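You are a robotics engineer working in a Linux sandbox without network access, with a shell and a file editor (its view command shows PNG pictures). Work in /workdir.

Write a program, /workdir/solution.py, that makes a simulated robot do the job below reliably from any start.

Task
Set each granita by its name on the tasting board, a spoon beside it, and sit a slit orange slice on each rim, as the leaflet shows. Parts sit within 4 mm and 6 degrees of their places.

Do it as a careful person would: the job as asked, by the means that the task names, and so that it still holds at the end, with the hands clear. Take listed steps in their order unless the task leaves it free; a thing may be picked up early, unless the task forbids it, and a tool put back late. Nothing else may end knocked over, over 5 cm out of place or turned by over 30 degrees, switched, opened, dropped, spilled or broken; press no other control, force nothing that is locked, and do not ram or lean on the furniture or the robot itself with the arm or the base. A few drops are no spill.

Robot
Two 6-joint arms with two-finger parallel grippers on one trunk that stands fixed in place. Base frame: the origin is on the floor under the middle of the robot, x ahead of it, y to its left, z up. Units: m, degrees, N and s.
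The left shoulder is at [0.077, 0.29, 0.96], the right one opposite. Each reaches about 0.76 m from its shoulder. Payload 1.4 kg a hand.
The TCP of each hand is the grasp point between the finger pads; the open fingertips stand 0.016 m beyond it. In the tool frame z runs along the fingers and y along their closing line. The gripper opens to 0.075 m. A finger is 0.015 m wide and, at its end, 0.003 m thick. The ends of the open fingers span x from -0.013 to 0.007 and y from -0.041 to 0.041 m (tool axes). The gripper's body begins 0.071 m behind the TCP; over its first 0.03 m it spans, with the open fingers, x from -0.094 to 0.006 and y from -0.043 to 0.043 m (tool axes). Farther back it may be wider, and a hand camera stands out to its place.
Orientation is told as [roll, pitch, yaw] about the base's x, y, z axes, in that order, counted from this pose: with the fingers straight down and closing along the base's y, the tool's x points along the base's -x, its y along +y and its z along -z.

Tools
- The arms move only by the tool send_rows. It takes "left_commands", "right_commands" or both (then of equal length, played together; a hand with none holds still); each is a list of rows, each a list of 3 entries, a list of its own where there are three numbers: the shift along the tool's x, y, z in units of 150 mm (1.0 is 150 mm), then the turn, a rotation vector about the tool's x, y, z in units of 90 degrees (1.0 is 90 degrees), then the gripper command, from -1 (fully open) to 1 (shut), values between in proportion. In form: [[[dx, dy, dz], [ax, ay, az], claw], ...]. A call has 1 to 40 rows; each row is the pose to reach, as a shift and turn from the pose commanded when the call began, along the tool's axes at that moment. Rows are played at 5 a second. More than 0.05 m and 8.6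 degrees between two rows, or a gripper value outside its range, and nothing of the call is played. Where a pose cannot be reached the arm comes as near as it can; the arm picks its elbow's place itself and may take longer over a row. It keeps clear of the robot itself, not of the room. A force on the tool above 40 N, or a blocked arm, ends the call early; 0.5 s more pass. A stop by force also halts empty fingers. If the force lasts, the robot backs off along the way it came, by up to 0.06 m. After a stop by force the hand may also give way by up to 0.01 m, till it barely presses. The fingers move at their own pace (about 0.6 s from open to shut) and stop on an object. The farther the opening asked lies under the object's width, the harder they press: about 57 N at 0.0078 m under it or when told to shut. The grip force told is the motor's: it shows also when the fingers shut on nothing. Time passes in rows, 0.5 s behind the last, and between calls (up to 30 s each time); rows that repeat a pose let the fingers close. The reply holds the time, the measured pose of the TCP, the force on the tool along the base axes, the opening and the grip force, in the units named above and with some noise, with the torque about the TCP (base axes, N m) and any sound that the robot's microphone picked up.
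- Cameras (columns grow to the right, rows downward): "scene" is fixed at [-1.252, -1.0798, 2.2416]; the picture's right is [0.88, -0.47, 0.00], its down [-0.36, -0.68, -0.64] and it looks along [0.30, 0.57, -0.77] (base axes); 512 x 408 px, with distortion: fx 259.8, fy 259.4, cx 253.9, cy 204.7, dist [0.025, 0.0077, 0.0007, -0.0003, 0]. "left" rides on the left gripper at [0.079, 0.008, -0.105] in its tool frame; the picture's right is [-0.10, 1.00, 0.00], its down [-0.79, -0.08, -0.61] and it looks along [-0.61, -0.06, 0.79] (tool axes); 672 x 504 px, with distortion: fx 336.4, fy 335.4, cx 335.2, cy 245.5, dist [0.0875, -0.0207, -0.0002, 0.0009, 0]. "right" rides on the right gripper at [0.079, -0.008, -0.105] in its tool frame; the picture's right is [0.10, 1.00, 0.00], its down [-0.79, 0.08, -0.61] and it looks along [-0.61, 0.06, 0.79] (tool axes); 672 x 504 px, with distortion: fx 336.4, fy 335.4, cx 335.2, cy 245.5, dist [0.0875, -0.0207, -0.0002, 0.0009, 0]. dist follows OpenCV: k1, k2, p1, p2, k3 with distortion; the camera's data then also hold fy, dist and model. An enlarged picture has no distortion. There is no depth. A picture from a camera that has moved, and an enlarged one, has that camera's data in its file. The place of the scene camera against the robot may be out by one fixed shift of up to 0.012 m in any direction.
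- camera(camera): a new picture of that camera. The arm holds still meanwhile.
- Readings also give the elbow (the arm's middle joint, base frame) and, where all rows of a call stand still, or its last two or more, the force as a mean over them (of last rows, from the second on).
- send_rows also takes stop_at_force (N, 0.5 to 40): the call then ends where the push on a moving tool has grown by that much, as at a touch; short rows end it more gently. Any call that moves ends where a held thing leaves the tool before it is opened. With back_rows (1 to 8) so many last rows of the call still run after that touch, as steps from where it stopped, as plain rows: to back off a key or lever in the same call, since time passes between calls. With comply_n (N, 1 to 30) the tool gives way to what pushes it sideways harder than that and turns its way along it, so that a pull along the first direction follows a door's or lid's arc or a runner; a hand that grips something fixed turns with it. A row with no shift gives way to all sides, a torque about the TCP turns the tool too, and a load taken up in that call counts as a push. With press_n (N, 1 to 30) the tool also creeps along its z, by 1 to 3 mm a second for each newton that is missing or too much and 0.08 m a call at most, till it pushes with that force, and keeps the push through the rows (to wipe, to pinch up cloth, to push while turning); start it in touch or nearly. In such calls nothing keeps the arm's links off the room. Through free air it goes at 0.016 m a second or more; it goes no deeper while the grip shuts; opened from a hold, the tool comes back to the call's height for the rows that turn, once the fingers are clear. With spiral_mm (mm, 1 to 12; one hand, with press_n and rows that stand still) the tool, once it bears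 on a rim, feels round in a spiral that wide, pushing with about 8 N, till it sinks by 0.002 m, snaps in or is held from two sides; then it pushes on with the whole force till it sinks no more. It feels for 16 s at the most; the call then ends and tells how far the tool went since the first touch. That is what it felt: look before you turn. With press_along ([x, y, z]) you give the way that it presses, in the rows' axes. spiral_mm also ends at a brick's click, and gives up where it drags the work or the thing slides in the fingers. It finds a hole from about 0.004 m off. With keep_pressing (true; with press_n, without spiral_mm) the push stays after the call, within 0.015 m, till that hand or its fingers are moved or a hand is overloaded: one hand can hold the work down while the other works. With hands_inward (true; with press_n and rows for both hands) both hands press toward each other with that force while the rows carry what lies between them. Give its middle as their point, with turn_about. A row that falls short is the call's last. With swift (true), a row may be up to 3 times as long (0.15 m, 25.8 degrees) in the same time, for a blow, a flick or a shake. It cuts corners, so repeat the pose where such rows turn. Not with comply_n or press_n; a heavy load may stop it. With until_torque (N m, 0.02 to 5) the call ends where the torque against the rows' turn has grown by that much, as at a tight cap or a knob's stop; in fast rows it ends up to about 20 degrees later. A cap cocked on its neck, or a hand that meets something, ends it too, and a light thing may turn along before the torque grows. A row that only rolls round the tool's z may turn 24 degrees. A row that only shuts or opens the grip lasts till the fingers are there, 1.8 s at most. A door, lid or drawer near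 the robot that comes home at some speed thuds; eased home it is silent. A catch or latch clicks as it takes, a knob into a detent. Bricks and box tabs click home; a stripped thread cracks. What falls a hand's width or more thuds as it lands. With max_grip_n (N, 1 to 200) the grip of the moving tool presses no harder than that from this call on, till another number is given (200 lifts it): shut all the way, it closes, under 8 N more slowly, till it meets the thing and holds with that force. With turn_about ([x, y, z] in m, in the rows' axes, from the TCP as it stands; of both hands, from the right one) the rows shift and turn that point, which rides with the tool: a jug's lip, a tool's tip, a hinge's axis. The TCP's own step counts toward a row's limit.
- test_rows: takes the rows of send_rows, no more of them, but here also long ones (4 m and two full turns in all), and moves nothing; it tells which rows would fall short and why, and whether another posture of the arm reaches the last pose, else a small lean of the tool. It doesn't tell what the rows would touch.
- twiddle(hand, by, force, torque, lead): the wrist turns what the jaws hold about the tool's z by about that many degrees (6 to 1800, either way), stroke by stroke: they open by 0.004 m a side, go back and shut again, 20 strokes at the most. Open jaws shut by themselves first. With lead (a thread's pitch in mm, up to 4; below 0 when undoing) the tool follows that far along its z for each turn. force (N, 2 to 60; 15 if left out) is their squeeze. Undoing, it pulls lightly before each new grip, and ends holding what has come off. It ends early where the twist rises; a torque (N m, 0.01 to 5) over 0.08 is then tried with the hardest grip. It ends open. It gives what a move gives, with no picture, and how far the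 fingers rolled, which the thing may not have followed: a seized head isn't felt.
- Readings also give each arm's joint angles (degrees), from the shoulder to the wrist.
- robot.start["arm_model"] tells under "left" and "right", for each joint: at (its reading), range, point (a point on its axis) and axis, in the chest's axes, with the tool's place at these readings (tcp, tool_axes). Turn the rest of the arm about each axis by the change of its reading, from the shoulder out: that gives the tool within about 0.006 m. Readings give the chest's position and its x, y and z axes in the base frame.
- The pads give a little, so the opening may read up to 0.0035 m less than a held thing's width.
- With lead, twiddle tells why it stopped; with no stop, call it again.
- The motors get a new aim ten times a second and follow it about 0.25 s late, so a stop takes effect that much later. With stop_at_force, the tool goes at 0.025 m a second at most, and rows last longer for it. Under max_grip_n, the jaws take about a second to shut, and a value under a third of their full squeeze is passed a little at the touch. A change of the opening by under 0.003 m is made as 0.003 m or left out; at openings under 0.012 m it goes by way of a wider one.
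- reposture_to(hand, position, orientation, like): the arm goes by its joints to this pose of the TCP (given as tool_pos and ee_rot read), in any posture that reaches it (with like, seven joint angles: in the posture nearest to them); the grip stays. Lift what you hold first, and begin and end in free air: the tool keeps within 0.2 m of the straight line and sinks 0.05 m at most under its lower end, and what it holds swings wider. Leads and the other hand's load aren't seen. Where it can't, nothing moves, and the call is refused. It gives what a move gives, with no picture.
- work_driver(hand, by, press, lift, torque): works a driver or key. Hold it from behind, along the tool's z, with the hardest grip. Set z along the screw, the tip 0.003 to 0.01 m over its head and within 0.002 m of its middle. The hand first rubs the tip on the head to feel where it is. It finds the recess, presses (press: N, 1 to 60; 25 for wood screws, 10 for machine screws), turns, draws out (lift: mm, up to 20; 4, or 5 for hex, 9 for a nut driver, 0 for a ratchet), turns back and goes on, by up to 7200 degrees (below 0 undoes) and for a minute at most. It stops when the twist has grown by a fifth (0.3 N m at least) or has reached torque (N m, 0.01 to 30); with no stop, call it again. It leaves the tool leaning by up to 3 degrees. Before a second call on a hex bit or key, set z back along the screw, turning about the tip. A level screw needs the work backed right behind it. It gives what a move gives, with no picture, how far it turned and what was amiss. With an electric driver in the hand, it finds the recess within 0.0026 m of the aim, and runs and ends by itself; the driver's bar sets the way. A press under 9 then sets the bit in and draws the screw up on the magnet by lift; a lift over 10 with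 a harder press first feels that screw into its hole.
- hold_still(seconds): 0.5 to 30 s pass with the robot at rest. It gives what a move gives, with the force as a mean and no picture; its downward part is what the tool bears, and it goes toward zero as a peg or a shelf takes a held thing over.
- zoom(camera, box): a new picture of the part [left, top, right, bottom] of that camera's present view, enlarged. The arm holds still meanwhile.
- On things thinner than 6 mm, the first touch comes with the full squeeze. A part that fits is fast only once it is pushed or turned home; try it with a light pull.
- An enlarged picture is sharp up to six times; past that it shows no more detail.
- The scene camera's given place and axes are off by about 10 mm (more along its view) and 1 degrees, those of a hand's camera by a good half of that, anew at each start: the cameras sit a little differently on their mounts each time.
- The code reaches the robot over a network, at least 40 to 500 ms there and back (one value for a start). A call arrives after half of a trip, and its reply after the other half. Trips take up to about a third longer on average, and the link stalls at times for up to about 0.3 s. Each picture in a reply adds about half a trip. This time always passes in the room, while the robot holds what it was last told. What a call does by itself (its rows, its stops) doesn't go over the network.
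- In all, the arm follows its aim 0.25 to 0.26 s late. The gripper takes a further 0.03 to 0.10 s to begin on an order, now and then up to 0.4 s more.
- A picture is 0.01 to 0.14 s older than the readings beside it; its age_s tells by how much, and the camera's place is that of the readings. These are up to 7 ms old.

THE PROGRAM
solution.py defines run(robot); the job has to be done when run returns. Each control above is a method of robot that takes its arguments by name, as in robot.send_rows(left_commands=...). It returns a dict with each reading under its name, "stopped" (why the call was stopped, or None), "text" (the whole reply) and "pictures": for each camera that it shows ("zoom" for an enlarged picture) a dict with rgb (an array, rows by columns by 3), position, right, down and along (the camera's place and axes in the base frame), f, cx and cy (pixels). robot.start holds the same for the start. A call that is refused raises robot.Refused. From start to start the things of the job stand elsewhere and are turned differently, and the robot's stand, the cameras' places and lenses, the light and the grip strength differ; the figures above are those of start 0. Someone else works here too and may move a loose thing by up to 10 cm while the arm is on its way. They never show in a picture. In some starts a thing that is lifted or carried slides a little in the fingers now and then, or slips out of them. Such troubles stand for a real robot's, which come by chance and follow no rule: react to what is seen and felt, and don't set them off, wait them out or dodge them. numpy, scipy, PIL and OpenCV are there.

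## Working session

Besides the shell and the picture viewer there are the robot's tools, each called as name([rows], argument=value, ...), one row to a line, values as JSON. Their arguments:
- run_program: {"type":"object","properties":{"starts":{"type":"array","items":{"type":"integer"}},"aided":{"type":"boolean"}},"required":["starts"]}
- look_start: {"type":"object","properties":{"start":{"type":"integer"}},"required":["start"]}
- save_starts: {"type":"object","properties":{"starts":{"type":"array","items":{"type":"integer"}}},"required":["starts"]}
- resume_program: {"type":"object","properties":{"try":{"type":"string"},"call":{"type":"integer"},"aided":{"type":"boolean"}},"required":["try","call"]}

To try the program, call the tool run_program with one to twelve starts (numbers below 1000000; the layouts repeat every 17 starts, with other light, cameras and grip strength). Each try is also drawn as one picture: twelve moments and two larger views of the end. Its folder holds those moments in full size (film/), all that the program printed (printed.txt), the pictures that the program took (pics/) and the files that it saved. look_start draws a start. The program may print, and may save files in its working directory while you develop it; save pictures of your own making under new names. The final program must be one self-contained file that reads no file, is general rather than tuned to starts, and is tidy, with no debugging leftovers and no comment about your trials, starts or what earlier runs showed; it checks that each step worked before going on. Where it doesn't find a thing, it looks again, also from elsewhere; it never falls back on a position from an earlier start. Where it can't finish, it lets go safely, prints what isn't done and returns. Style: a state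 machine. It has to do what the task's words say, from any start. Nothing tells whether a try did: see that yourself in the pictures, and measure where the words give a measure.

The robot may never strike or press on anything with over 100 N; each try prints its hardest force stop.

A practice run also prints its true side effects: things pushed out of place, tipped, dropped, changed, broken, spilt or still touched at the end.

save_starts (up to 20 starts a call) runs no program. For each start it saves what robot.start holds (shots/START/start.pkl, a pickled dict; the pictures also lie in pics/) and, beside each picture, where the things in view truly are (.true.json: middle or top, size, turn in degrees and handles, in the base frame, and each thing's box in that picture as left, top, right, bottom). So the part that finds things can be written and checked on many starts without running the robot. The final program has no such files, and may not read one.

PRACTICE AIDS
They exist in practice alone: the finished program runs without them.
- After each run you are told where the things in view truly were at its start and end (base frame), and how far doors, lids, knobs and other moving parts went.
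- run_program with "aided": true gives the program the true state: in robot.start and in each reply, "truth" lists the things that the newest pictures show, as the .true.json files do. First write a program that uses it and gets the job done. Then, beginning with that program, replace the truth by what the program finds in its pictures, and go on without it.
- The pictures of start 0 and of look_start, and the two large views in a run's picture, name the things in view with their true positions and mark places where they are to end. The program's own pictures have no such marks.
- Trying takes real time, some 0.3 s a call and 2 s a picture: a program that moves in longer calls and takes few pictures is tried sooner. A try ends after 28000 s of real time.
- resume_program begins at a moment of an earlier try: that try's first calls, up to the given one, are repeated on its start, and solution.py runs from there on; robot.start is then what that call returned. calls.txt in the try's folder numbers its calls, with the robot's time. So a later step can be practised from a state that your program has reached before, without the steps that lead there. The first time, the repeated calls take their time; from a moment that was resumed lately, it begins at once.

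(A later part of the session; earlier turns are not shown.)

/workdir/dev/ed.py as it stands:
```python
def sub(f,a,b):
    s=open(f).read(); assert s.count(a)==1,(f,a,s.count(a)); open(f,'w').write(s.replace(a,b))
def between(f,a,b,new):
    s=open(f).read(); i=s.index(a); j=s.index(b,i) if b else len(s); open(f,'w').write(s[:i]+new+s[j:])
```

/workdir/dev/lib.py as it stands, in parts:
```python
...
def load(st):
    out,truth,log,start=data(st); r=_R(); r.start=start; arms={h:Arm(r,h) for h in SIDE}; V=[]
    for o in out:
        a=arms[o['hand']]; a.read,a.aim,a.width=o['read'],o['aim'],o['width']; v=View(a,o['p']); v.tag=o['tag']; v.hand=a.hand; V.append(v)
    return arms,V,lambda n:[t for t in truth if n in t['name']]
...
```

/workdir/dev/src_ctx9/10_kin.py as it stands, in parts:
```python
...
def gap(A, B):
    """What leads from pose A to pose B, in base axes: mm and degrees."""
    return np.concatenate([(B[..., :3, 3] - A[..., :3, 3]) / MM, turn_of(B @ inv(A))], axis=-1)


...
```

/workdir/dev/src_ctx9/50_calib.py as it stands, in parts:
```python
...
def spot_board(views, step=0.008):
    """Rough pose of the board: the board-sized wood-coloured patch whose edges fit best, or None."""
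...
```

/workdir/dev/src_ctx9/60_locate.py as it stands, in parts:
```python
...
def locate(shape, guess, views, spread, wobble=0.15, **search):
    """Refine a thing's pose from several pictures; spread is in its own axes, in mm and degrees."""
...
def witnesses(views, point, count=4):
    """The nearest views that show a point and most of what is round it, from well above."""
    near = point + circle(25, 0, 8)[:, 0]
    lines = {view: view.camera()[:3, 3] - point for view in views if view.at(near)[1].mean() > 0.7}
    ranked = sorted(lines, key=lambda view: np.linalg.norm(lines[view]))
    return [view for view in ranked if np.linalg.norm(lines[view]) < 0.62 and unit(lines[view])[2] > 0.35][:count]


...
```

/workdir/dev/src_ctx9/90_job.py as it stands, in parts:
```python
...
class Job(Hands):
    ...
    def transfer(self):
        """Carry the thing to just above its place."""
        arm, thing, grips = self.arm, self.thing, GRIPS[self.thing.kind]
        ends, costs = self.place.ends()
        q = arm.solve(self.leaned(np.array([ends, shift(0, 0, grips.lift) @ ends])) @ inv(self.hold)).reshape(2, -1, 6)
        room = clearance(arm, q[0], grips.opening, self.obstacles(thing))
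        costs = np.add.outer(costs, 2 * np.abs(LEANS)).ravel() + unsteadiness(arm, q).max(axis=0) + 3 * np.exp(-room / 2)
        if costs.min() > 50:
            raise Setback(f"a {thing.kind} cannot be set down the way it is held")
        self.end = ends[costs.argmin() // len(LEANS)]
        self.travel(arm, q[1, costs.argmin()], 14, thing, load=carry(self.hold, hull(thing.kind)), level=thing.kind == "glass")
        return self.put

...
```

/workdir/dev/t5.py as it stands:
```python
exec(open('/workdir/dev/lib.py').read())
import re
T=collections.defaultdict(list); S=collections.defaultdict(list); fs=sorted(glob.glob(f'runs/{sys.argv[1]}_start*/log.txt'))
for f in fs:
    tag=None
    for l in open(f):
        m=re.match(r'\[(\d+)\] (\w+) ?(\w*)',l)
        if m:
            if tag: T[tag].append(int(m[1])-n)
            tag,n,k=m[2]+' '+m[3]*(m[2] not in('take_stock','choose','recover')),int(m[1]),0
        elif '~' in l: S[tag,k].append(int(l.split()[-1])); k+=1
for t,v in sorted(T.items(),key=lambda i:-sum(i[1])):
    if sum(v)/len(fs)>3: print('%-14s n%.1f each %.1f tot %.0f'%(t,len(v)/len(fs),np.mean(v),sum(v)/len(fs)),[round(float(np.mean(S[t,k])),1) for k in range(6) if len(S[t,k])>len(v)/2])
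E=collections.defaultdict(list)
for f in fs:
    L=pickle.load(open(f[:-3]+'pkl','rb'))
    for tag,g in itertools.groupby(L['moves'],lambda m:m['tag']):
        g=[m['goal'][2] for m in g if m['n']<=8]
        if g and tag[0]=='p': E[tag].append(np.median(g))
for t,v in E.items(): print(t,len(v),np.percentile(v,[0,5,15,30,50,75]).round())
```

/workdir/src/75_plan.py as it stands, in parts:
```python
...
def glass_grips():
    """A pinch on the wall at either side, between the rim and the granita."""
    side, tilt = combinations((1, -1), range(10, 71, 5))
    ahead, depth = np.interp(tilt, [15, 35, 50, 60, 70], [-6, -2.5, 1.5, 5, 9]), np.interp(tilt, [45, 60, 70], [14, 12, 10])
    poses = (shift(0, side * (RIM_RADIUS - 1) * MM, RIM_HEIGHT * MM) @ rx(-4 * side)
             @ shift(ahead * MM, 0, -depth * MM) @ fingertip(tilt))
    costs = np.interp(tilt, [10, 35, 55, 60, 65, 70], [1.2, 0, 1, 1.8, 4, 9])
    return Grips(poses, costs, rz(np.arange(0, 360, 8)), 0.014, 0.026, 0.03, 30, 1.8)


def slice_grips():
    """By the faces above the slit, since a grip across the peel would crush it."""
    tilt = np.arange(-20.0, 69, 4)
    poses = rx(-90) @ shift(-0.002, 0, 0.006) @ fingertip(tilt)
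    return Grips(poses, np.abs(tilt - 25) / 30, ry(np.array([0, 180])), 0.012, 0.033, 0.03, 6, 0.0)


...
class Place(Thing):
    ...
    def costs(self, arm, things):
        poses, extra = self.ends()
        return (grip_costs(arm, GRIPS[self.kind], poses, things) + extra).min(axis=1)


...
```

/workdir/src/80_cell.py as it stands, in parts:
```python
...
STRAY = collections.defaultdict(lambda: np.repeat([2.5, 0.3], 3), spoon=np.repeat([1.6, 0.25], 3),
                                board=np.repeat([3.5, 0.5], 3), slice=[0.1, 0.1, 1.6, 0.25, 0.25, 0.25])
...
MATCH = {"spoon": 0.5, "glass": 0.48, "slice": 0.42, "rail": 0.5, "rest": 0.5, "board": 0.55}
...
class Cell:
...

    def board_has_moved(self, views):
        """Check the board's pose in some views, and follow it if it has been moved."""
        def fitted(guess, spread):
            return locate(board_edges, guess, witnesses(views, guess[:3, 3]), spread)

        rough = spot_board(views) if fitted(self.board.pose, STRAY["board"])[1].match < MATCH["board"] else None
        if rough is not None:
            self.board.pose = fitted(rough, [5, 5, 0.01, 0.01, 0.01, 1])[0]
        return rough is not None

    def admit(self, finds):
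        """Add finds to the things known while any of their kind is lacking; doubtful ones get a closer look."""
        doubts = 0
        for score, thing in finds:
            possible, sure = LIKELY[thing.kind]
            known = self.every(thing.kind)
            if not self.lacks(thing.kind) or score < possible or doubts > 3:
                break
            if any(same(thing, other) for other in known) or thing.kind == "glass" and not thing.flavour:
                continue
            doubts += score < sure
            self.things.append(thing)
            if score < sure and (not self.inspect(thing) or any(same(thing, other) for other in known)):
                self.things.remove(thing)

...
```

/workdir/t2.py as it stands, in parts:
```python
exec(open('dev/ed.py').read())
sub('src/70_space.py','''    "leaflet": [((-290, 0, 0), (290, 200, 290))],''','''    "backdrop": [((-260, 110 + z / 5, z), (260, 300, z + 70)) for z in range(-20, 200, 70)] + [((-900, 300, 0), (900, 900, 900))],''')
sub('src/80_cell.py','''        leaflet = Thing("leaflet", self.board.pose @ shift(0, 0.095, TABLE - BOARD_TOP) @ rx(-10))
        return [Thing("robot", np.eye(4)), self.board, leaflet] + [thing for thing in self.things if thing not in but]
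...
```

```bash
cd /workdir && python3 - <<'EOF'
exec(open('dev/ed.py').read())
sub('src/90_job.py','q[1, costs.argmin()], 14, thing','q[1, costs.argmin()], 18, thing')
sub('src/75_plan.py','0.014, 0.026, 0.03, 30, 1.8','0.014, 0.029, 0.03, 30, 1.8')
sub('src/75_plan.py','0.012, 0.033, 0.03, 6','0.012, 0.035, 0.03, 6')
between('src/80_cell.py','    def board_has_moved','    def admit','''    def board_has_moved(self, views):
        """Check the board's pose in some views, and follow it if it has been moved."""
        def fitted(guess, spread):
            return locate(board_edges, guess, witnesses(views, guess[:3, 3]), spread)

        match = fitted(self.board.pose, STRAY["board"])[1].match
        rough = spot_board(views) if match < MATCH["board"] else None
        if rough is not None:
            pose, fit = fitted(rough, [5, 5, 0.01, 0.01, 0.01, 1])
            if fit.match > match and np.abs(gap(self.board.pose, pose) / STRAY["board"]).max() > 2:
                self.board.pose = pose
                return True
        return False

''')
EOF
sed -n 1,200p src/10_kin.py | head -60; ./dry.sh | sed 's/ \[[0-9,.]*\]//g; s/\/[0-9]*//g'
```

```text
import collections
import functools
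import itertools

import cv2
import numpy as np
from scipy import linalg, ndimage, optimize
from scipy.sparse import csgraph
from scipy.spatial.transform import Rotation

MM = 0.001
UP = np.array([0.0, 0.0, 1.0])


class Setback(Exception):
    """A step did not work; the state machine looks again and retries."""


# ---------------------------------------------------------------- frames (one or an array of them)

def unit(v):
    v = np.asarray(v, float)
    return v / np.maximum(np.linalg.norm(v, axis=-1, keepdims=True), 1e-12)


def shift(x, y, z):
    T = np.zeros(np.broadcast(x, y, z).shape + (4, 4)) + np.eye(4)
    T[..., 0, 3], T[..., 1, 3], T[..., 2, 3] = x, y, z
    return T


def spin(i, j, degrees):
    a = np.radians(degrees)
    T = np.zeros(a.shape + (4, 4)) + np.eye(4)
    T[..., i, i] = T[..., j, j] = np.cos(a)
    T[..., j, i], T[..., i, j] = np.sin(a), -np.sin(a)
    return T


def rx(degrees):
    return spin(1, 2, degrees)


def ry(degrees):
    return spin(2, 0, degrees)


def rz(degrees):
    return spin(0, 1, degrees)


def move(v):
    return shift(*np.moveaxis(np.asarray(v, float), -1, 0))


def inv(T):
    return np.linalg.inv(T)


def carry(T, points):
0 sp2r sp1r sp0l sp3r gl0r slow8 gl1l gl2r glbl gl3r sl1l25 >r60 sl0l20 >l55 sl2l40 >r45 sl3r45 >r45 calls 524 rows 5191 pics 196 55s
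1 noview sp0l sp3r sp1r sp2r gl0r gl2r slow3 gl3l gl1l sl2r0 sl0l60 TURN >l60 sl1r0 sl3r0 calls 455 rows 4607 pics 182 61s
2 sp3r sp2r sp0r sp1r gl0r gl2r glbl gl1l gl3r sl2l30 >r50 sl1l20 >l70 sl0l20 >l45 sl3r45 >r45 calls 516 rows 5218 pics 196 50s
3 sp0l sp3r sp1r spbr sp2r gl3r glbr gl0l gl1l gl2r sl1l40 >r70 sl0l30 TURN >l70 sl2r60 >r75 sl3r45 >r70 calls 575 rows 5680 pics 208 52s
4 sp0l sp3r sp2r sp1r gl0r gl2r slow6 gl3r gl1l sl1l25 >r60 sl2l45 >r45 sl0l25 >l65 sl3r40 >r45 calls 500 rows 5002 pics 191 50s
5 sp0r sp1r sp2r sp3r glbl gl3r gl1l gl0r gl2r sl0l20 >l70 sl1l30 >r55 sl3r35 >r45 sl2r45 >r45 calls 499 rows 4970 pics 196 55s
6 sp2r sp0l sp3r sp1r glbr gl0l gl2r slow8 gl3r slow4 gl1l sl0l20 >l50 sl1l20 >r65 sl2l35 >r50 sl3r45 >r45 calls 496 rows 4927 pics 196 62s
7 sp0l sp2r sp3r sp1r glbr gl0l gl2r glbl slow4 gl1l gl3r sl0l25 >l55 sl1l25 >r70 sl2l35 >r55 sl3r45 >r45 calls 534 rows 5404 pics 205 59s
8 sp3r sp1r sp0l sp2r gl0r gl2r slow8 gl3r gl1l sl0l25 >l65 sl1l25 >r65 sl2l45 >r50 sl3r45 >r50 calls 495 rows 4915 pics 189 53s
9 sp2r sp3r spbr spbr sp0l sp1r glbr gl0l gl2r glbl slow3 gl1l gl3r sl1l20 >l70 sl2l30 >r50 sl0l20 >l45 sl3r45 >r45 calls 581 rows 5822 pics 221 64s
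10 sp3r sp0l sp1l sp2r glbr gl0l gl2r glbl gl1l gl3r sl0l40 >l75 sl1l35 TURN >l65 sl2l45 >r75 sl3r65 >r75 calls 564 rows 5736 pics 210 49s
11 sp1r sp3r spbr spbr sp0l sp2r glbr gl0l gl2r glbl slow4 gl1l gl3r sl0l35 >l70 sl1l35 TURN >l65 sl2l45 >r75 sl3r60 >r75 calls 612 rows 6131 pics 224 59s
12 sp0l sp2r sp3r spbr sp1r gl0r gl2r slow5 gl3r gl1l sl0l20 >l45 sl1l20 >l70 sl2l30 >r50 sl3r45 >r45 calls 508 rows 5044 pics 200 62s
13 sp0l sp3r sp2r sp1r glbr gl0l slow4 gl1l gl2r slow4 gl3r sl0l20 >l45 sl1l20 >l70 sl2l30 >r50 sl3r45 >r45 calls 497 rows 4945 pics 196 58s
14 sp2r sp1r sp3r sp0r gl2r gl0r slow4 gl1l slow12 gl3r sl1l25 >r55 sl3r35 >r45 sl0l15 >l60 sl2r45 >r45 calls 485 rows 4803 pics 187 61s
15 sp0l sp1l sp3r sp2r glbr gl0l gl2r slow6 gl3r gl1l sl0l40 >l75 sl1l35 TURN >l70 sl2l50 >r75 sl3r60 >r75 calls 537 rows 5328 pics 199 51s
16 sp3r sp0l sp2r sp1r glbl gl1r gl0l gl1l gl2r gl3r sl1l20 >l70 sl0l20 >l50 sl2l30 >r50 sl3r45 >r45 calls 537 rows 5300 pics 213 59s
```

```bash
cd /workdir && grep -n "pick slice the passion" runs/022_start69/log.txt; python3 - <<'EOF'
exec(open('/workdir/dev/lib.py').read())
L=pickle.load(open('runs/022_start69/log.pkl','rb'))
print([(m['call'],round(m['after'][2]),round(m['after'][3])) for m in L['moves'] if m['tag']=='put slice' and m['hand']=='right'][-12:])
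EOF
python3 dev/t5.py 022
```

```text
353:[606] pick slice the passion fruit slice right
[(593, 92, 43), (625, 47, 33), (626, 47, 33), (627, 47, 33), (628, 47, 33), (630, 48, 31), (631, 49, 31), (632, 49, 31), (634, 51, 29), (636, 52, 28), (638, 51, 29), (639, 47, 33)]
choose         n15.5 each 7.5 tot 117 []
put glass      n5.4 each 16.7 tot 90 [0.5, 2.6, 2.3, 2.0, 0.8]
put slice      n4.0 each 18.4 tot 74 [2.6, 0.8, 0.7, 0.9]
push slice     n5.2 each 12.7 tot 66 [0.2, 0.9, 0.2, 1.6, 1.0]
take_stock     n1.3 each 46.8 tot 62 []
check slice    n9.2 each 6.6 tot 61 []
survey         n1.0 each 56.5 tot 56 []
pick glass     n5.1 each 11.1 tot 56 [0.3, 0.8, 2.0]
pick spoon     n5.0 each 10.3 tot 52 [0.2, 0.5, 1.5]
put spoon      n4.9 each 10.4 tot 51 [0.3, 2.3, 0.8]
pick slice     n4.0 each 11.2 tot 45 [0.2, 0.7, 1.4]
check glass    n5.1 each 8.0 tot 40 []
check spoon    n5.1 each 7.6 tot 39 []
review slice   n1.0 each 29.4 tot 29 []
lift glass     n5.5 each 3.0 tot 16 [1.1]
lift slice     n4.0 each 3.4 tot 14 [0.2, 0.2, 0.0]
lift spoon     n5.0 each 2.5 tot 13 [0.6]
transfer glass n5.4 each 1.1 tot 6 []
turn slice     n0.3 each 16.5 tot 6 [0.0, 1.5, 2.2, 0.0]
transfer spoon n5.0 each 1.0 tot 5 []
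transfer slice n4.0 each 1.1 tot 5 []
pick spoon 60 [ 42.  46.  54.  82. 123. 133.]
put spoon 59 [33. 40. 47. 54. 61. 71.]
pick glass 61 [ 33.  40.  50.  60.  66. 118.]
put glass 65 [41. 47. 57. 63. 73. 80.]
pick slice 48 [ 46.  78.  95. 108. 122. 129.]
put slice 48 [48. 52. 53. 56. 59. 61.]
push slice 58 [46. 59. 62. 68. 73. 77.]
```

```bash
cd /workdir && wc -l src/*.py && cat src/75_plan.py
```

```text
   151 src/10_kin.py
   215 src/20_arm.py
   210 src/30_view.py
   148 src/40_shapes.py
    91 src/50_calib.py
   242 src/60_locate.py
   171 src/70_space.py
   141 src/75_plan.py
   246 src/80_cell.py
   182 src/85_hands.py
   292 src/90_job.py
  2089 total


# ---------------------------------------------------------------- choosing grips and the order of work

# Poses are those of the tool in a thing's frame, turns are the thing's symmetries, opening is the fingers' gap
# beside it, lift is how far it is raised and approach from how far the fingers come; force and weight are in N.
Grips = collections.namedtuple("Grips", "poses costs turns opening lift approach force weight")


def fingertip(tilt):
    """The tool tilted toward +x, with the lower corner of its fingertips at the origin."""
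    return ry(-tilt) @ DOWN @ shift((np.interp(tilt, [-10, 10], [END_WIDTH, 0]) - FINGER_FACE) * MM, 0, -FINGER_END * MM)


def spoon_grips():
    """Across the handle's arch, from either end."""
    along, heading, tilt, lean, depth = combinations((-32, -20, -8), (0, 180), range(-30, 61, 6), (-10, 0, 10), (5.5, 4))
    poses = shift(along * MM, 0, 0.006) @ rz(heading) @ rx(lean) @ shift(0, 0, -depth * MM) @ fingertip(tilt)
    costs = ((along + 5) / 16) ** 2 + np.abs(lean) / 5 + np.maximum(0, tilt - 40) / 15 + np.maximum(0, 20 - tilt) / 40
    return Grips(poses, costs + 1.5 * (5.5 - depth), np.eye(4)[None], 0.016, 0.02, 0.02, 25, 0.1)


def glass_grips():
    """A pinch on the wall at either side, between the rim and the granita."""
    side, tilt = combinations((1, -1), range(10, 71, 5))
    ahead, depth = np.interp(tilt, [15, 35, 50, 60, 70], [-6, -2.5, 1.5, 5, 9]), np.interp(tilt, [45, 60, 70], [14, 12, 10])
    poses = (shift(0, side * (RIM_RADIUS - 1) * MM, RIM_HEIGHT * MM) @ rx(-4 * side)
             @ shift(ahead * MM, 0, -depth * MM) @ fingertip(tilt))
    costs = np.interp(tilt, [10, 35, 55, 60, 65, 70], [1.2, 0, 1, 1.8, 4, 9])
    return Grips(poses, costs, rz(np.arange(0, 360, 8)), 0.014, 0.029, 0.03, 30, 1.8)


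def slice_grips():
    """By the faces above the slit, since a grip across the peel would crush it."""
    tilt = np.arange(-20.0, 69, 4)
    poses = rx(-90) @ shift(-0.002, 0, 0.006) @ fingertip(tilt)
    return Grips(poses, np.abs(tilt - 25) / 30, ry(np.array([0, 180])), 0.012, 0.035, 0.03, 6, 0.0)


def rim_pushes():
    """Open fingers astride a glass's wall, with their ends square against a slice that is at its place."""
    tilt = np.arange(35.0, 76, 5)
    depth, slant = np.interp(tilt, [45, 50, 75], [10, 9.5, 4.4]), np.radians(tilt)
    front = np.minimum(depth / np.tan(slant), END_WIDTH * np.cos(slant))
    poses = shift((1.5 - RIM_RADIUS) * MM, -(front + 4.5) * MM, (RIM_HEIGHT - depth) * MM) @ rz(90) @ fingertip(tilt)
    return Grips(poses, np.abs(tilt - 45) / 15, np.eye(4)[None], 0.015, 0.0, 0.03, 0, 0.0)


PUSHES, RUN_UP = rim_pushes(), 12    # a push begins so many degrees of the rim behind the slice
GRIPS = {"spoon": spoon_grips(), "glass": glass_grips(), "slice": slice_grips()}


def backed_off(tools, by):
    """Tool poses moved as nearly upward as the fingers can go without crossing what is between them."""
    closing = tools[..., :3, 1]
    return move(by * unit(UP - closing * closing[..., 2:])) @ tools


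def grip_costs(arm, grips, poses, things):
    """What each grip (rows) costs with a thing in each of some poses (columns)."""
    tools = poses[None] @ grips.poses[:, None]
    q = arm.solve(np.array([tools, backed_off(tools, grips.approach), shift(0, 0, grips.lift) @ tools]))
    costs = unsteadiness(arm, q).max(axis=0)
    room = np.where(np.isfinite(costs), 99.0, -9.0)
    for level in q:
        left = room > -2
        room[left] = np.minimum(room[left], clearance(arm, level[left], grips.opening, things))
    left = room > -2
    costs = np.where(left, costs + 3 * np.exp(-room / 2), np.inf)
    costs[left] += 2.5 * (line_of_sight(arm, q[1][left], tools[left][:, :3, 3], things, 0.025) < 1)
    return costs + grips.costs[:, None] / 2


class Place(Thing):
    """Where a thing can rest on a support.

    Swings are angles round the support at which it may be set down instead, if the support is then turned.
    """

    def __init__(self, kind, support, local, flavour=None, swings=(0,)):
        self.kind, self.support, self.local, self.flavour, self.swings = kind, support, local, flavour, np.array(swings)

    @property
    def pose(self):
        return self.support.pose @ self.local

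    def ends(self):
        """The poses in which a thing may be set down, and what each costs."""
        turns = GRIPS[self.kind].turns
        poses = (self.support.pose @ rz(self.swings) @ self.local)[:, None] @ turns
        return poses.reshape(-1, 4, 4), np.repeat(3 * (self.swings != 0) + self.swings / 15, len(turns))

    def blockers(self, things):
        points = carry(self.support.pose @ rz(self.swings) @ self.local, np.vstack([hull(self.kind), hull(self.kind) / 2]))
        return [thing for thing in things if thing.kind == self.kind and distance(points, [thing], 0).min() < 4]

    def costs(self, arm, things):
        poses, extra = self.ends()
        return (grip_costs(arm, GRIPS[self.kind], poses, things) + extra).min(axis=1)


def spot_of(thing):
    return Place(thing.kind, Thing("table", np.eye(4)), thing.pose)


REGRIP = 7.0    # what it costs to set a thing down on the way
LATER = 120.0   # what it costs to leave a thing for which there is no way as yet


def next_move(arms, loose, places, berths, things, whim):
    """The thing to move, the place to take it to and the arm to do it, or None.

    The place is another's or a berth if the thing cannot get to its own in one grip. The choice looks ahead,
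    so that the rest can be placed too. Whim gives a random cost to each grip of a thing that has given trouble.
    """
    def table(place, but):
        return np.array([place.costs(arm, [thing for thing in things if thing not in but]) for arm in arms])

    stops = places + berths
    blockers = [stop.blockers(things) for stop in stops]
    ends = np.array([table(stop, but) for stop, but in zip(stops, blockers)])
    hops = np.array([(end + ends).min(axis=(1, 2)) + REGRIP for end in ends])

    def ways(thing, grips, filled):
        """What it costs to bring a thing to each place (last axis), by its first stop and the arm that takes it there."""
        free = np.array([but in ([], [thing]) and not stop.blockers(filled) for stop, but in zip(stops, blockers)])
        onward = csgraph.shortest_path(np.where(free[:, None], hops, np.inf))[:, None, :len(places)]
        return (grips + ends).min(axis=2)[..., None] + onward + [0 if place.flavour == thing.flavour else np.inf for place in places]

    later = {thing: table(spot_of(thing), loose) for thing in loose}
    options = []
    for thing in loose:
        now = ways(thing, table(spot_of(thing), [thing]) + whim(thing), [])
        now[[but not in ([], [thing]) for but in blockers]] = np.inf
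        for k, place in enumerate(places):
            rest = [np.delete(ways(other, later[other], [place]).min(axis=(0, 1)), k) for other in loose if other is not thing]
            rest = np.minimum(np.reshape(rest, (len(loose) - 1, len(places) - 1)), LATER)
            stop, arm = np.unravel_index(now[..., k].argmin(), now.shape[:2])
            options.append((now[stop, arm, k] + rest[optimize.linear_sum_assignment(rest)].sum(), thing, stops[stop], arms[arm]))
    best = min(options, key=lambda option: option[0])
    return best[1:] if np.isfinite(best[0]) else None
```

```bash
cd /workdir && cat src/85_hands.py src/90_job.py
```

```text
# ---------------------------------------------------------------- handling things

# How far a thing may sit off in the fingers if it has not slid, in its own axes (mm, degrees).
IN_HAND = {"spoon": [0.8, 0.5, 1, 2, 3, 1], "glass": [2, 1, 1.5, 2, 2, 0.01], "slice": [3.5, 3.5, 0.5, 0.5, 1, 4]}
LEANS = np.outer([0, 1.5, 3, 4.5, 6, 8], [1, -1]).ravel()[1:]    # degrees by which a held thing may be pitched to gain reach


class Hands(Cell):
    """Taking hold of a thing, steering it and letting it go."""

    def __init__(self, robot):
        super().__init__(robot)
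        self.held, self.hold = None, None    # the thing between the fingers, and its pose in the tool's axes

    def widest(self, arm, thing, tool):
        """How far the fingers can open round a thing without crowding others."""
        openings = GRIPS[thing.kind].opening + np.array([6, 4, 2, 0]) * MM
        rooms = np.array([clearance(arm, arm.solve(tool[None]), opening, self.obstacles(thing))[0] for opening in openings])
        return openings[-1] if thing.kind == "glass" else openings[np.argmax(rooms >= min(2, rooms[-1] - 0.2))]

    def edge(self, tool, far, within=(3.5, 0.9, 4), tries=7):
        """Move the open fingers to so far from a grip, keeping them centred: within mm along, across and above the thing."""
        axes = np.eye(4)
        axes[:3, 1], axes[:3, 2] = tool[:3, 1], backed_off(tool, 1)[:3, 3] - tool[:3, 3]
        axes[:3, 0] = np.cross(axes[:3, 1], axes[:3, 2])
        self.arm.glide(backed_off(tool, far))
        self.arm.settle(backed_off(tool, far), within, axes=axes, tries=tries)

    def reach_for(self, arm, thing, grip, opening, within):
        """Bring an arm's open fingers to a pose on a thing, after a last look at it on the way in."""
        tool, far = thing.pose @ grip, GRIPS[thing.kind].approach
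        arm.jaws(opening)
        self.travel(arm, arm.solve(backed_off(tool, far)))
        self.edge(tool, 0.8 * far, (4, 2, 5))
        mark = self.perch(thing.pose) if thing.kind == "slice" and self.perch(thing.pose) in self.every("glass") else thing
        self.anchor(mark, self.look_at(mark))
        self.edge(tool, 0.4 * far)
        self.edge(tool, 0, within)
        if gap(tool, arm.tool())[2] > 2.5 + within[2]:
            self.edge(arm.tool(), 0.6 * far, tries=2)
            raise Setback(f"the fingers do not get down to a {thing.kind}")

    def grasp(self, arm, thing, grip, force):
        """Close an arm's fingers on a thing, which centres it and squares it up between them."""
        self.reach_for(arm, thing, grip, self.widest(arm, thing, thing.pose @ grip), (2, 0.8, 1))
        miss = gap(np.eye(4), inv(arm.tool()) @ thing.pose @ grip)
        self.held, self.hold = thing, twist(miss * [1, 0, 1, 0, 1, 0]) @ inv(grip)
        arm.grip(force)
        if not arm.holds():
            raise Setback(f"the fingers missed a {thing.kind}")

    def orbit(self, tool, axis, start, stop):
        """Take the hand round an upright axis, between two angles that count from a tool pose."""
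        self.arm.sweep(self.arm.solve(swung(tool, axis, np.linspace(start, stop, 20)[1:])), 14)

    def slide(self, arm, glass, push, swing):
        """Push a slice that hangs so many degrees short of its place along the rim, till the fingers are at a pose on the glass."""
        tool, start = glass.pose @ push, max(swing, 0) + RUN_UP
        self.reach_for(arm, glass, rz(start) @ push, PUSHES.opening, (3, 1.5, 2))
        self.orbit(tool, glass.pose, start, 10)
        arm.settle(swung(tool, glass.pose, 8), (1.5, 1.5, 1.5), axes=glass.pose, tries=4)
        for _ in range(5):
            if gap(arm.tool(), tool)[:3] @ glass.pose[:3, 1] > 0.7:
                arm.settle(tool, (3, 0.6, 3), axes=glass.pose, tries=1)
        arm.glide(move(0.004 * (UP - glass.pose[:3, 1])) @ arm.tool())
        arm.glide(move(0.025 * UP - 0.006 * glass.pose[:3, 1]) @ arm.tool())

    def leaned(self, poses, point=np.eye(4)):
        """Poses of a frame on the held thing, pitched about the fingers' closing line by each of the leans."""
        axis = (self.hold @ point)[1, :3]
        return poses[..., None, :, :] @ np.array([twist([0, 0, 0, *(lean * axis)]) for lean in LEANS])

    def steer(self, pose, within=None, point=np.eye(4), **options):
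        """Move the held thing until a frame on it is at a pose, within so many mm, or in one go if none are given."""
        arm, poses = self.arm, self.leaned(pose, point)
        tools = poses @ inv(self.hold @ point)
        best = np.argmin(2 * np.maximum(0, [3, 3, 7, 3, 3, 3] - arm.spare(arm.solve(tools))).sum(axis=1) + np.abs(LEANS))
        arm.glide(tools[best], learn=0.6 if within else 0)
        if within:
            arm.settle(poses[best], within, point=self.hold @ point, **options)
        self.held.pose = arm.tool() @ self.hold

    def look_in_hand(self, *more):
        """Measure how the thing sits in the fingers; returns the view, with the thing left out of account."""
        arm, thing = self.arm, self.held
        thing.pose = arm.tool() @ self.hold
        if not arm.holds():
            raise Setback(f"a {thing.kind} has left the fingers")
        view = self.look_at(thing, *more)
        fits = [locate(EDGES[thing.kind], arm.tool() @ self.hold, [view], np.multiply(IN_HAND[thing.kind], slack))
                for slack in (1, 4)]
        pose, fit = fits[int(fits[1][1].match > fits[0][1].match + 0.06)]
        if fit.match < MATCH[thing.kind] - 0.22 and fit.seen > 0.3:
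            raise Setback(f"a {thing.kind} is not seen in the fingers")
        thing.pose, self.hold = pose, inv(arm.tool()) @ pose
        return view.mask([carry(pose, hull(thing.kind))] * (thing.kind != "spoon"))

    def watch(self, support, spread):
        """Measure the held slice against its support with the idle arm's camera."""
        view = self.look_at(support, self.held, arm=self.arm.partner)
        self.anchor(support, view)
        pose, fit = locate(slice_edges, self.held.pose, [view], spread)
        if fit.match < MATCH["slice"] - 0.08:
            raise Setback("a slice is not seen in the fingers")
        self.held.pose, self.hold = pose, inv(self.arm.tool()) @ pose

    def sight(self, end, support, height):
        """Hold the thing so high over its end, as the hand's camera sees it and its support."""
        for _ in range(3):
            self.steer(shift(0, 0, height) @ end, (2.5, 2.5, 3))
            if support.kind in EDGES:
                self.anchor(support, self.look_in_hand(support))
            else:
                self.look_in_hand()
            if np.abs(gap(self.arm.tool() @ self.hold, shift(0, 0, height) @ end)[:3]).max() < 5:
                break

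    def lay(self, end, support):
        self.sight(end, support, 0.014)
        self.steer(shift(0, 0, 0.005) @ end, (1.1, 0.8, 1.8), axes=end)
        self.steer(shift(0, 0, 0.0005) @ end)

    def seat(self, end, support):
        """The recess is barely wider than the foot, so its near edge is dipped in and drawn to the wall first."""
        toe, dip = shift(-FOOT_RADIUS * MM, 0, 0), ry(-6)
        self.sight(end, support, 0.017)
        self.steer(end @ toe @ shift(0.003, 0, 0.008) @ dip, (1.2, 0.5, 1.5), toe, axes=end)
        self.steer(end @ toe @ shift(0.003, 0, 0.001) @ dip, (1.5, 0.6, 1.0), toe, axes=end, tries=5)
        self.steer(end @ toe @ shift(-0.002, 0, 0.001) @ dip, (1.6, 1.0, 1.2), toe, axes=end, tries=3)
        self.arm.weight /= 3
        self.steer(end @ toe @ shift(-0.002, 0, 0), point=toe)

    def hang(self, end, support):
        """Lower the slit over a rim or blade in stages. The hand sees the slice edge on, so the other arm watches."""
        arm, slice_, support = self.arm, self.held, self.perch(end) or support
        slice_.pose = arm.tool() @ self.hold
        watched = support.kind in EDGES
        if watched:
            self.anchor(support, self.look_at(support))
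            watched = self.post_watch(end[:3, 3] + 0.01 * UP, end[:3, 2], 28)

        def miss(goal, spread):
            slice_.pose = arm.tool() @ self.hold
            if watched:
                self.watch(support, spread)
            return gap(np.eye(4), inv(goal) @ slice_.pose)

        for _ in range(4):
            miss(end, IN_HAND["slice"])
            for height, within, tries in ((23, (0.7, 1.5, 1.2), 7), (13, (1.5, 2, 2), 2), (4, (1.5, 1.5, 1.5), 3)):
                goal = shift(0, 0, height * MM) @ end
                self.steer(goal, within, axes=end, tries=tries)
                aside, above = miss(goal, [1.5, 2.5, 0.2, 0.2, 0.2, 0.3])[:2]
                if abs(aside) > 2.8 or above > 4.5:
                    self.steer(shift(0, 0, (28 - height - above) * MM) @ slice_.pose, (4, 4, 5), tries=2)
                    break
            else:
                return self.steer(shift(0, 0, 0.0005 + 0.5 * max(above, 0) * MM) @ end)
        raise Setback("a slice does not go onto the rim")

    def let_go(self):
        arm, thing, far = self.arm, self.held, GRIPS[self.held.kind].approach
        arm.weight, self.held, self.hold = 0.0, None, None
        arm.jaws(self.widest(arm, thing, arm.tool()), 3)
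        arm.sag = np.clip(arm.sag, -0.3, 0.1)
        self.edge(arm.tool(), 0.4 * far, tries=2)
        arm.glide(backed_off(arm.tool(), 0.6 * far))

    def clear_hand(self):
        """If the fingers hold something, lower it till it is nearly down; then open them."""
        if self.held:
            drops = shift(0, 0, -np.arange(0, 0.2, 0.002)) @ self.arm.tool()
            q = self.arm.solve(drops)
            room = clearance(self.arm, q, self.arm.width, self.obstacles(self.held), carry(self.hold, hull(self.held.kind)))
            try:
                if self.arm.holds():
                    self.arm.glide(drops[np.argmax((room < 0) | (self.arm.spare(q).min(axis=1) < 1))])
            finally:
                self.held.pose = self.arm.tool() @ self.hold
                self.let_go()


# ---------------------------------------------------------------- the job

STEPS = ("spoon", "glass", "slice")    # in the leaflet's order
TOLERANCE = np.array([4.0, 6.0])       # mm, degrees
SWINGS = (0, *range(15, 71, 5))        # where on a rim a slice may be hung at first
PATIENCE = 24                          # setbacks before giving up


def aligned(kind, pose, like):
    """Of the poses in which a thing looks the same, the one that is nearest to another."""
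    turned = pose @ (rz(np.arange(0, 360, 0.25)) if kind == "glass" else GRIPS[kind].turns)
    return turned[np.linalg.norm(gap(like, turned)[:, 3:], axis=1).argmin()]


def misfit(pose, place):
    """The shares of the tolerance that a pose uses up, in position and in angle."""
    miss = gap(np.eye(4), inv(place.pose) @ aligned(place.kind, pose, place.pose))
    miss[5] *= 0.7 if place.kind == "slice" else 1    # the slit has to follow the wall's slope
    return np.linalg.norm(miss.reshape(2, 3), axis=1) / TOLERANCE


class Job(Hands):
    """A state machine: each state does one step, checks it and returns the next state."""

    def __init__(self, robot):
        super().__init__(robot)
        self.refused = robot.Refused
        self.places, self.names, self.done = [], {}, {}
        self.confirmed = set()                            # (glass, step) once a glass was seen to stand still in a step
        self.overshoot = collections.defaultdict(float)   # by how much spoons have slid on in each slot
        self.thing = self.place = self.origin = self.end = self.hint = None
        self.setbacks = 0   # in all
        self.stumbles = 0   # setbacks since the last grasp
        self.attempts = 0   # grasps since something was last ticked off
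        self.searches = 0   # fruitless looks round since then
        self.nudges = 0     # pushes and turns since the last grasp

    def run(self):
        state = self.survey
        while state:
            try:
                state = state()
            except (Setback, self.refused) as setback:
                print("Setback:", setback)
                self.setbacks, self.stumbles = self.setbacks + 1, self.stumbles + 1
                if state == self.finish:
                    state = self.report
                else:
                    state = self.recover if self.setbacks < (PATIENCE if self.places else 4) else self.finish

    # ------------------------------------------------------------ states

    def survey(self):
        """Find the board, calibrate on it and read which granita goes where."""
        views = self.find_board(8 * self.setbacks)
        flavours = read_names(self.board.pose, views)
        if flavours is None:
            raise Setback("the names on the board could not be read")
        for k, flavour in enumerate(flavours):
            recess = Place("glass", self.board, recess_pose(k), flavour)
            for place in (Place("spoon", self.board, slot_pose(k)), recess, Place("slice", recess, ON_RIM, swings=SWINGS)):
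                self.places.append(place)
                self.names[place] = f"the {flavour} {place.kind}"
        return self.take_stock

    def take_stock(self):
        """Look over the table afresh for everything that is not yet in its place."""
        former = [thing for thing in self.things if thing not in self.done.values()]
        views = self.look_round(self.hint) if self.hint is not None else []
        views += self.scan(60 * bool(self.things or self.searches))
        if self.board_has_moved(views):
            self.done.clear()
        self.things, self.hint = list(self.done.values()), None
        self.identify(views)
        for thing in former:
            self.admit([(LIKELY[thing.kind][0], thing)])
        if self.lacks("glass"):
            self.identify(self.scan(60))
        return self.choose

    def choose(self):
        """Pick the next move of the leaflet's earliest unfinished step."""
        wanting = [place for place in self.places if place not in self.done]
        if not wanting:
            return self.review
        if self.attempts > 12 or self.searches > 4:
            return self.finish
        kind = min((place.kind for place in wanting), key=STEPS.index)
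        places = [place for place in wanting if place.kind == kind]
        loose = [thing for thing in self.every(kind) if thing not in self.done.values()]
        for self.thing, self.place in itertools.product(loose, places):
            if self.sits(self.thing.pose) or self.on_rim():
                return self.check
        choice = loose and next_move(self.arms, loose, places, self.berths(kind, loose), self.obstacles(), self.whim)
        if choice:
            self.thing, self.place, arm = choice
            self.confirm_neighbours(arm)
            self.measure(self.thing, arm)
            return self.pick
        for self.thing, self.place in itertools.product(loose, places):
            if kind == "slice" and self.place.blockers([self.thing]):
                return self.turn
        self.searches += 1
        return self.take_stock

    def pick(self):
        """Take hold of the chosen thing with a grip that also suits its place."""
        thing, grips, others = self.thing, GRIPS[self.thing.kind], self.obstacles(self.thing)
        costs = grip_costs(self.arm, grips, thing.pose @ grips.turns, others)
        costs += (self.place.costs(self.arm, others) + self.whim(thing))[:, None]
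        self.attempts, self.stumbles, self.nudges = self.attempts + 1, 0, 0
        if not np.isfinite(costs.min()):
            return self.choose
        grip, turn = np.unravel_index(costs.argmin(), costs.shape)
        thing.pose = thing.pose @ grips.turns[turn]
        self.origin = spot_of(thing)
        self.grasp(self.arm, thing, grips.poses[grip], grips.force)
        return self.lift

    def lift(self):
        """Raise the thing clear of what it is on, and measure how it sits in the fingers."""
        arm, thing, grips = self.arm, self.thing, GRIPS[self.thing.kind]
        arm.weight, arm.load_at = grips.weight, move(thing.middle(self.hold))
        start = arm.tool() @ self.hold
        if not self.stumbles or distance(carry(start, hull(thing.kind)), self.obstacles(thing)).min() < 8:
            for share in (0.3, 0.6, 1) if thing.kind == "slice" else (1,):
                self.steer(shift(0, 0, share * grips.lift) @ start, (1.5, 1.5, 2.5) if share < 1 else (3, 3, 3), tries=3)
        if thing.kind != "slice" or not arm.holds():
            self.look_in_hand()
        return self.transfer

    def transfer(self):
        """Carry the thing to just above its place."""
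        arm, thing, grips = self.arm, self.thing, GRIPS[self.thing.kind]
        ends, costs = self.place.ends()
        q = arm.solve(self.leaned(np.array([ends, shift(0, 0, grips.lift) @ ends])) @ inv(self.hold)).reshape(2, -1, 6)
        room = clearance(arm, q[0], grips.opening, self.obstacles(thing))
        costs = np.add.outer(costs, 2 * np.abs(LEANS)).ravel() + unsteadiness(arm, q).max(axis=0) + 3 * np.exp(-room / 2)
        if costs.min() > 50:
            raise Setback(f"a {thing.kind} cannot be set down the way it is held")
        self.end = ends[costs.argmin() // len(LEANS)]
        self.travel(arm, q[1, costs.argmin()], 18, thing, load=carry(self.hold, hull(thing.kind)), level=thing.kind == "glass")
        return self.put

    def put(self):
        """Sight the thing against its place, lower it home and let go."""
        lower = {"spoon": self.lay, "glass": self.seat, "slice": self.hang}[self.thing.kind]
        lower(self.end @ shift(-self.overshoot[self.place], 0, 0), self.place.support)
        self.thing.pose = self.end
        self.let_go()
        return self.check

    def push(self):
        """Slide a slice along the rim to its place, which also squares it up."""
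        glass, swing = self.place.support, self.swing()
        stages = glass.pose @ rz(np.linspace(swing + RUN_UP, 0, 4))
        costs = np.array([grip_costs(arm, PUSHES, stages, self.obstacles(self.done[glass], self.thing)).max(axis=1)
                          + 2 * (arm is not self.arm) for arm in self.arms])
        costs += self.chance.uniform(0, self.nudges / 2, costs.shape)
        if swing < -2.5 or costs.min() > 20:
            return self.turn
        further = shift(0, 0.3 * swing * MM * (self.nudges > 0 and swing < 10), 0)    # the last push fell short
        self.nudges += 1
        arm, push = np.unravel_index(costs.argmin(), costs.shape)
        self.slide(self.arms[arm], self.done[glass], further @ PUSHES.poses[push], swing)
        self.thing.pose = self.place.pose
        return self.check

    def turn(self):
        """Turn a glass in its recess, to bring its slice round to where it can be pushed or taken."""
        glass, grips = self.done[self.place.support], GRIPS["glass"]
        others, angle = self.obstacles(glass, self.thing), np.clip(wrap(14 + 2 * self.nudges - self.swing()), -70, 70)
        costs = np.max([[grip_costs(arm, grips, glass.pose @ grips.turns @ rz(part),
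                                    others + [Thing("garnish", swung(self.thing.pose, glass.pose, part))])
                         + 2 * (arm is not self.arm) + self.whim(glass)[:, None] for arm in self.arms]
                        for part in np.linspace(0, angle, 4)], axis=0)
        self.nudges, self.attempts = self.nudges + 1, self.attempts + 1
        if not np.isfinite(costs.min()):
            return self.choose
        arm, grip, turn = np.unravel_index(costs.argmin(), costs.shape)
        self.grasp(self.arms[arm], glass, grips.turns[turn] @ grips.poses[grip], 10)
        self.orbit(self.arm.tool(), glass.pose, 0, angle)
        self.thing.pose = swung(self.thing.pose, glass.pose, angle)
        self.let_go()
        return self.check

    def check(self):
        """Measure the thing, and tick it off if it sits at its own place."""
        self.measure(self.thing)
        if self.sits(self.thing.pose):
            self.done[self.place], self.thing.pose = self.thing, self.place.pose
            self.attempts = self.searches = self.nudges = 0
            return self.choose
        if self.thing.kind == "spoon" and self.place in self.places:
            beyond = carry(inv(self.place.pose), self.thing.middle())[0]
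            self.overshoot[self.place] = np.clip(self.overshoot[self.place] + 0.6 * beyond, -0.003, 0.003)
        return self.push if self.on_rim() else self.choose

    def review(self):
        """Look at everything once more, in case later work has disturbed it."""
        for k in range(0, len(self.places), 3):
            spoon, glass, slice_ = setting = [self.done[place] for place in self.places[k:k + 3]]
            sides = [(55, bearing(spoon.pose[:3, 0]) + turn) for turn in (20, -15)]
            views = list(self.close_ups(self.nearer_arm(glass.middle()), [glass, spoon, slice_], 0.27, sides))
            for place, thing in zip(self.places[k:], setting):
                for view in views * (thing is slice_):
                    self.anchor(glass, view)
                pose, fit = locate_at_rest(thing, views)
                if fit.match < MATCH[thing.kind] or misfit(pose, place).max() > 0.9:
                    if not self.inspect(thing) or misfit(thing.pose, place).max() > 0.95:
                        del self.done[place]
        self.setbacks += 1
        return self.choose if len(self.done) < len(self.places) and self.setbacks < PATIENCE else self.finish

    def recover(self):
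        """After a setback: go on with what is still held, or put it back; else clear the hand and look again."""
        if not self.places:
            return self.survey
        for arm in filter(Arm.astray, self.arms):
            arm.reposture(arm.joints())
        if self.held and self.held is self.thing and self.arm.holds() and self.stumbles < 4:
            self.place = self.place if self.stumbles < 3 else self.origin
            return self.lift
        if self.held:
            self.hint = self.held.middle(self.arm.tool() @ self.hold) * [1, 1, 0] + BOARD_TOP * UP
        self.clear_hand()
        return self.choose if self.hint is None and self.stumbles < 2 and self.things else self.take_stock

    def finish(self):
        if self.places:
            self.clear_hand()
            self.travel(self.arm, parked(self.arm))
        return self.report

    def report(self):
        missing = [self.names[place] for place in self.places if place not in self.done] if self.places else ["everything"]
        print("Not done: " + ", ".join(missing) if missing else "The tasting board is set.")

    # ------------------------------------------------------------ helpers of the states

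    def measure(self, thing, arm=None):
        if not self.inspect(thing, arm):
            self.hint = thing.middle()
            raise Setback(f"a {thing.kind} is not where it was expected")

    def confirm_neighbours(self, arm):
        """Make sure that the loose glasses near the coming move still stand where they were seen."""
        way = np.linspace(self.thing.middle(), self.place.middle(), 8)
        for glass in self.every("glass"):
            if (glass is not self.thing and glass not in self.done.values() and (glass, self.thing.kind) not in self.confirmed
                    and np.linalg.norm(way - glass.middle(), axis=1).min() < 0.25):
                self.measure(glass, arm if np.linalg.norm(glass.middle() - shoulder(arm.hand)) < 0.75 else None)
                self.confirmed.add((glass, self.thing.kind))

    def sits(self, pose):
        """Whether the thing in question is at its own place in this pose; the more tries, the less margin is kept."""
        allowed = (0.62 if self.thing.kind == "slice" else 0.72) + 0.04 * (self.attempts + self.nudges)
        return (self.place in self.places and self.place.flavour == self.thing.flavour
                and misfit(pose, self.place).max() < min(0.95, allowed))

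    def swing(self):
        """How many degrees round the glass the slice in question is short of its place."""
        return bearing(-carry(inv(self.place.support.pose), self.thing.middle()))

    def on_rim(self):
        """Whether the thing in question is a slice on its glass's rim, and pushing it home is still worth trying."""
        perch = swung(self.place.pose, self.place.support.pose, self.swing())
        return (self.place.support.kind == "glass" and self.nudges < 7 and not lies_flat(self.thing)
                and np.linalg.norm(gap(perch, self.thing.pose)[:3]) < 6)

    def berths(self, kind, loose):
        """Spots where a thing can be set down to be gripped anew, besides the free places of its kind."""
        rests = self.every("rest")
        if kind == "spoon":
            across = [shift(0, 0, 0.001) @ across_rest(x) for x in range(-60, 61, 30)]
            along = [shift(0, -0.0065, 0.006) @ rz(yaw) for yaw in (-20, 20, 160, 200)]
            flat = [spot_of(thing) for thing in loose if thing.pose[2, 3] < TABLE + 0.004]
            return ([Place(kind, rest, local) for rest in rests for local in across + along]
                    + [Place(kind, spot.support, spot.local @ rz(yaw)) for spot in flat for yaw in range(60, 360, 60)])
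        if kind == "glass":
            return [Place(kind, rest, shift(x * MM, -0.0065, 0.005)) for rest in rests for x in (-45, 45)]
        return [Place(kind, rail, on_rail(along)) for rail in self.every("rail") for along in (-55, 0, 55)]

    def whim(self, thing):
        """Random costs for the grips, so that a thing that keeps failing is not taken the same way again."""
        return self.chance.uniform(0, 0.7 * max(0, self.attempts - 2), len(GRIPS[thing.kind].costs))


def run(robot):
    Job(robot).run()
```

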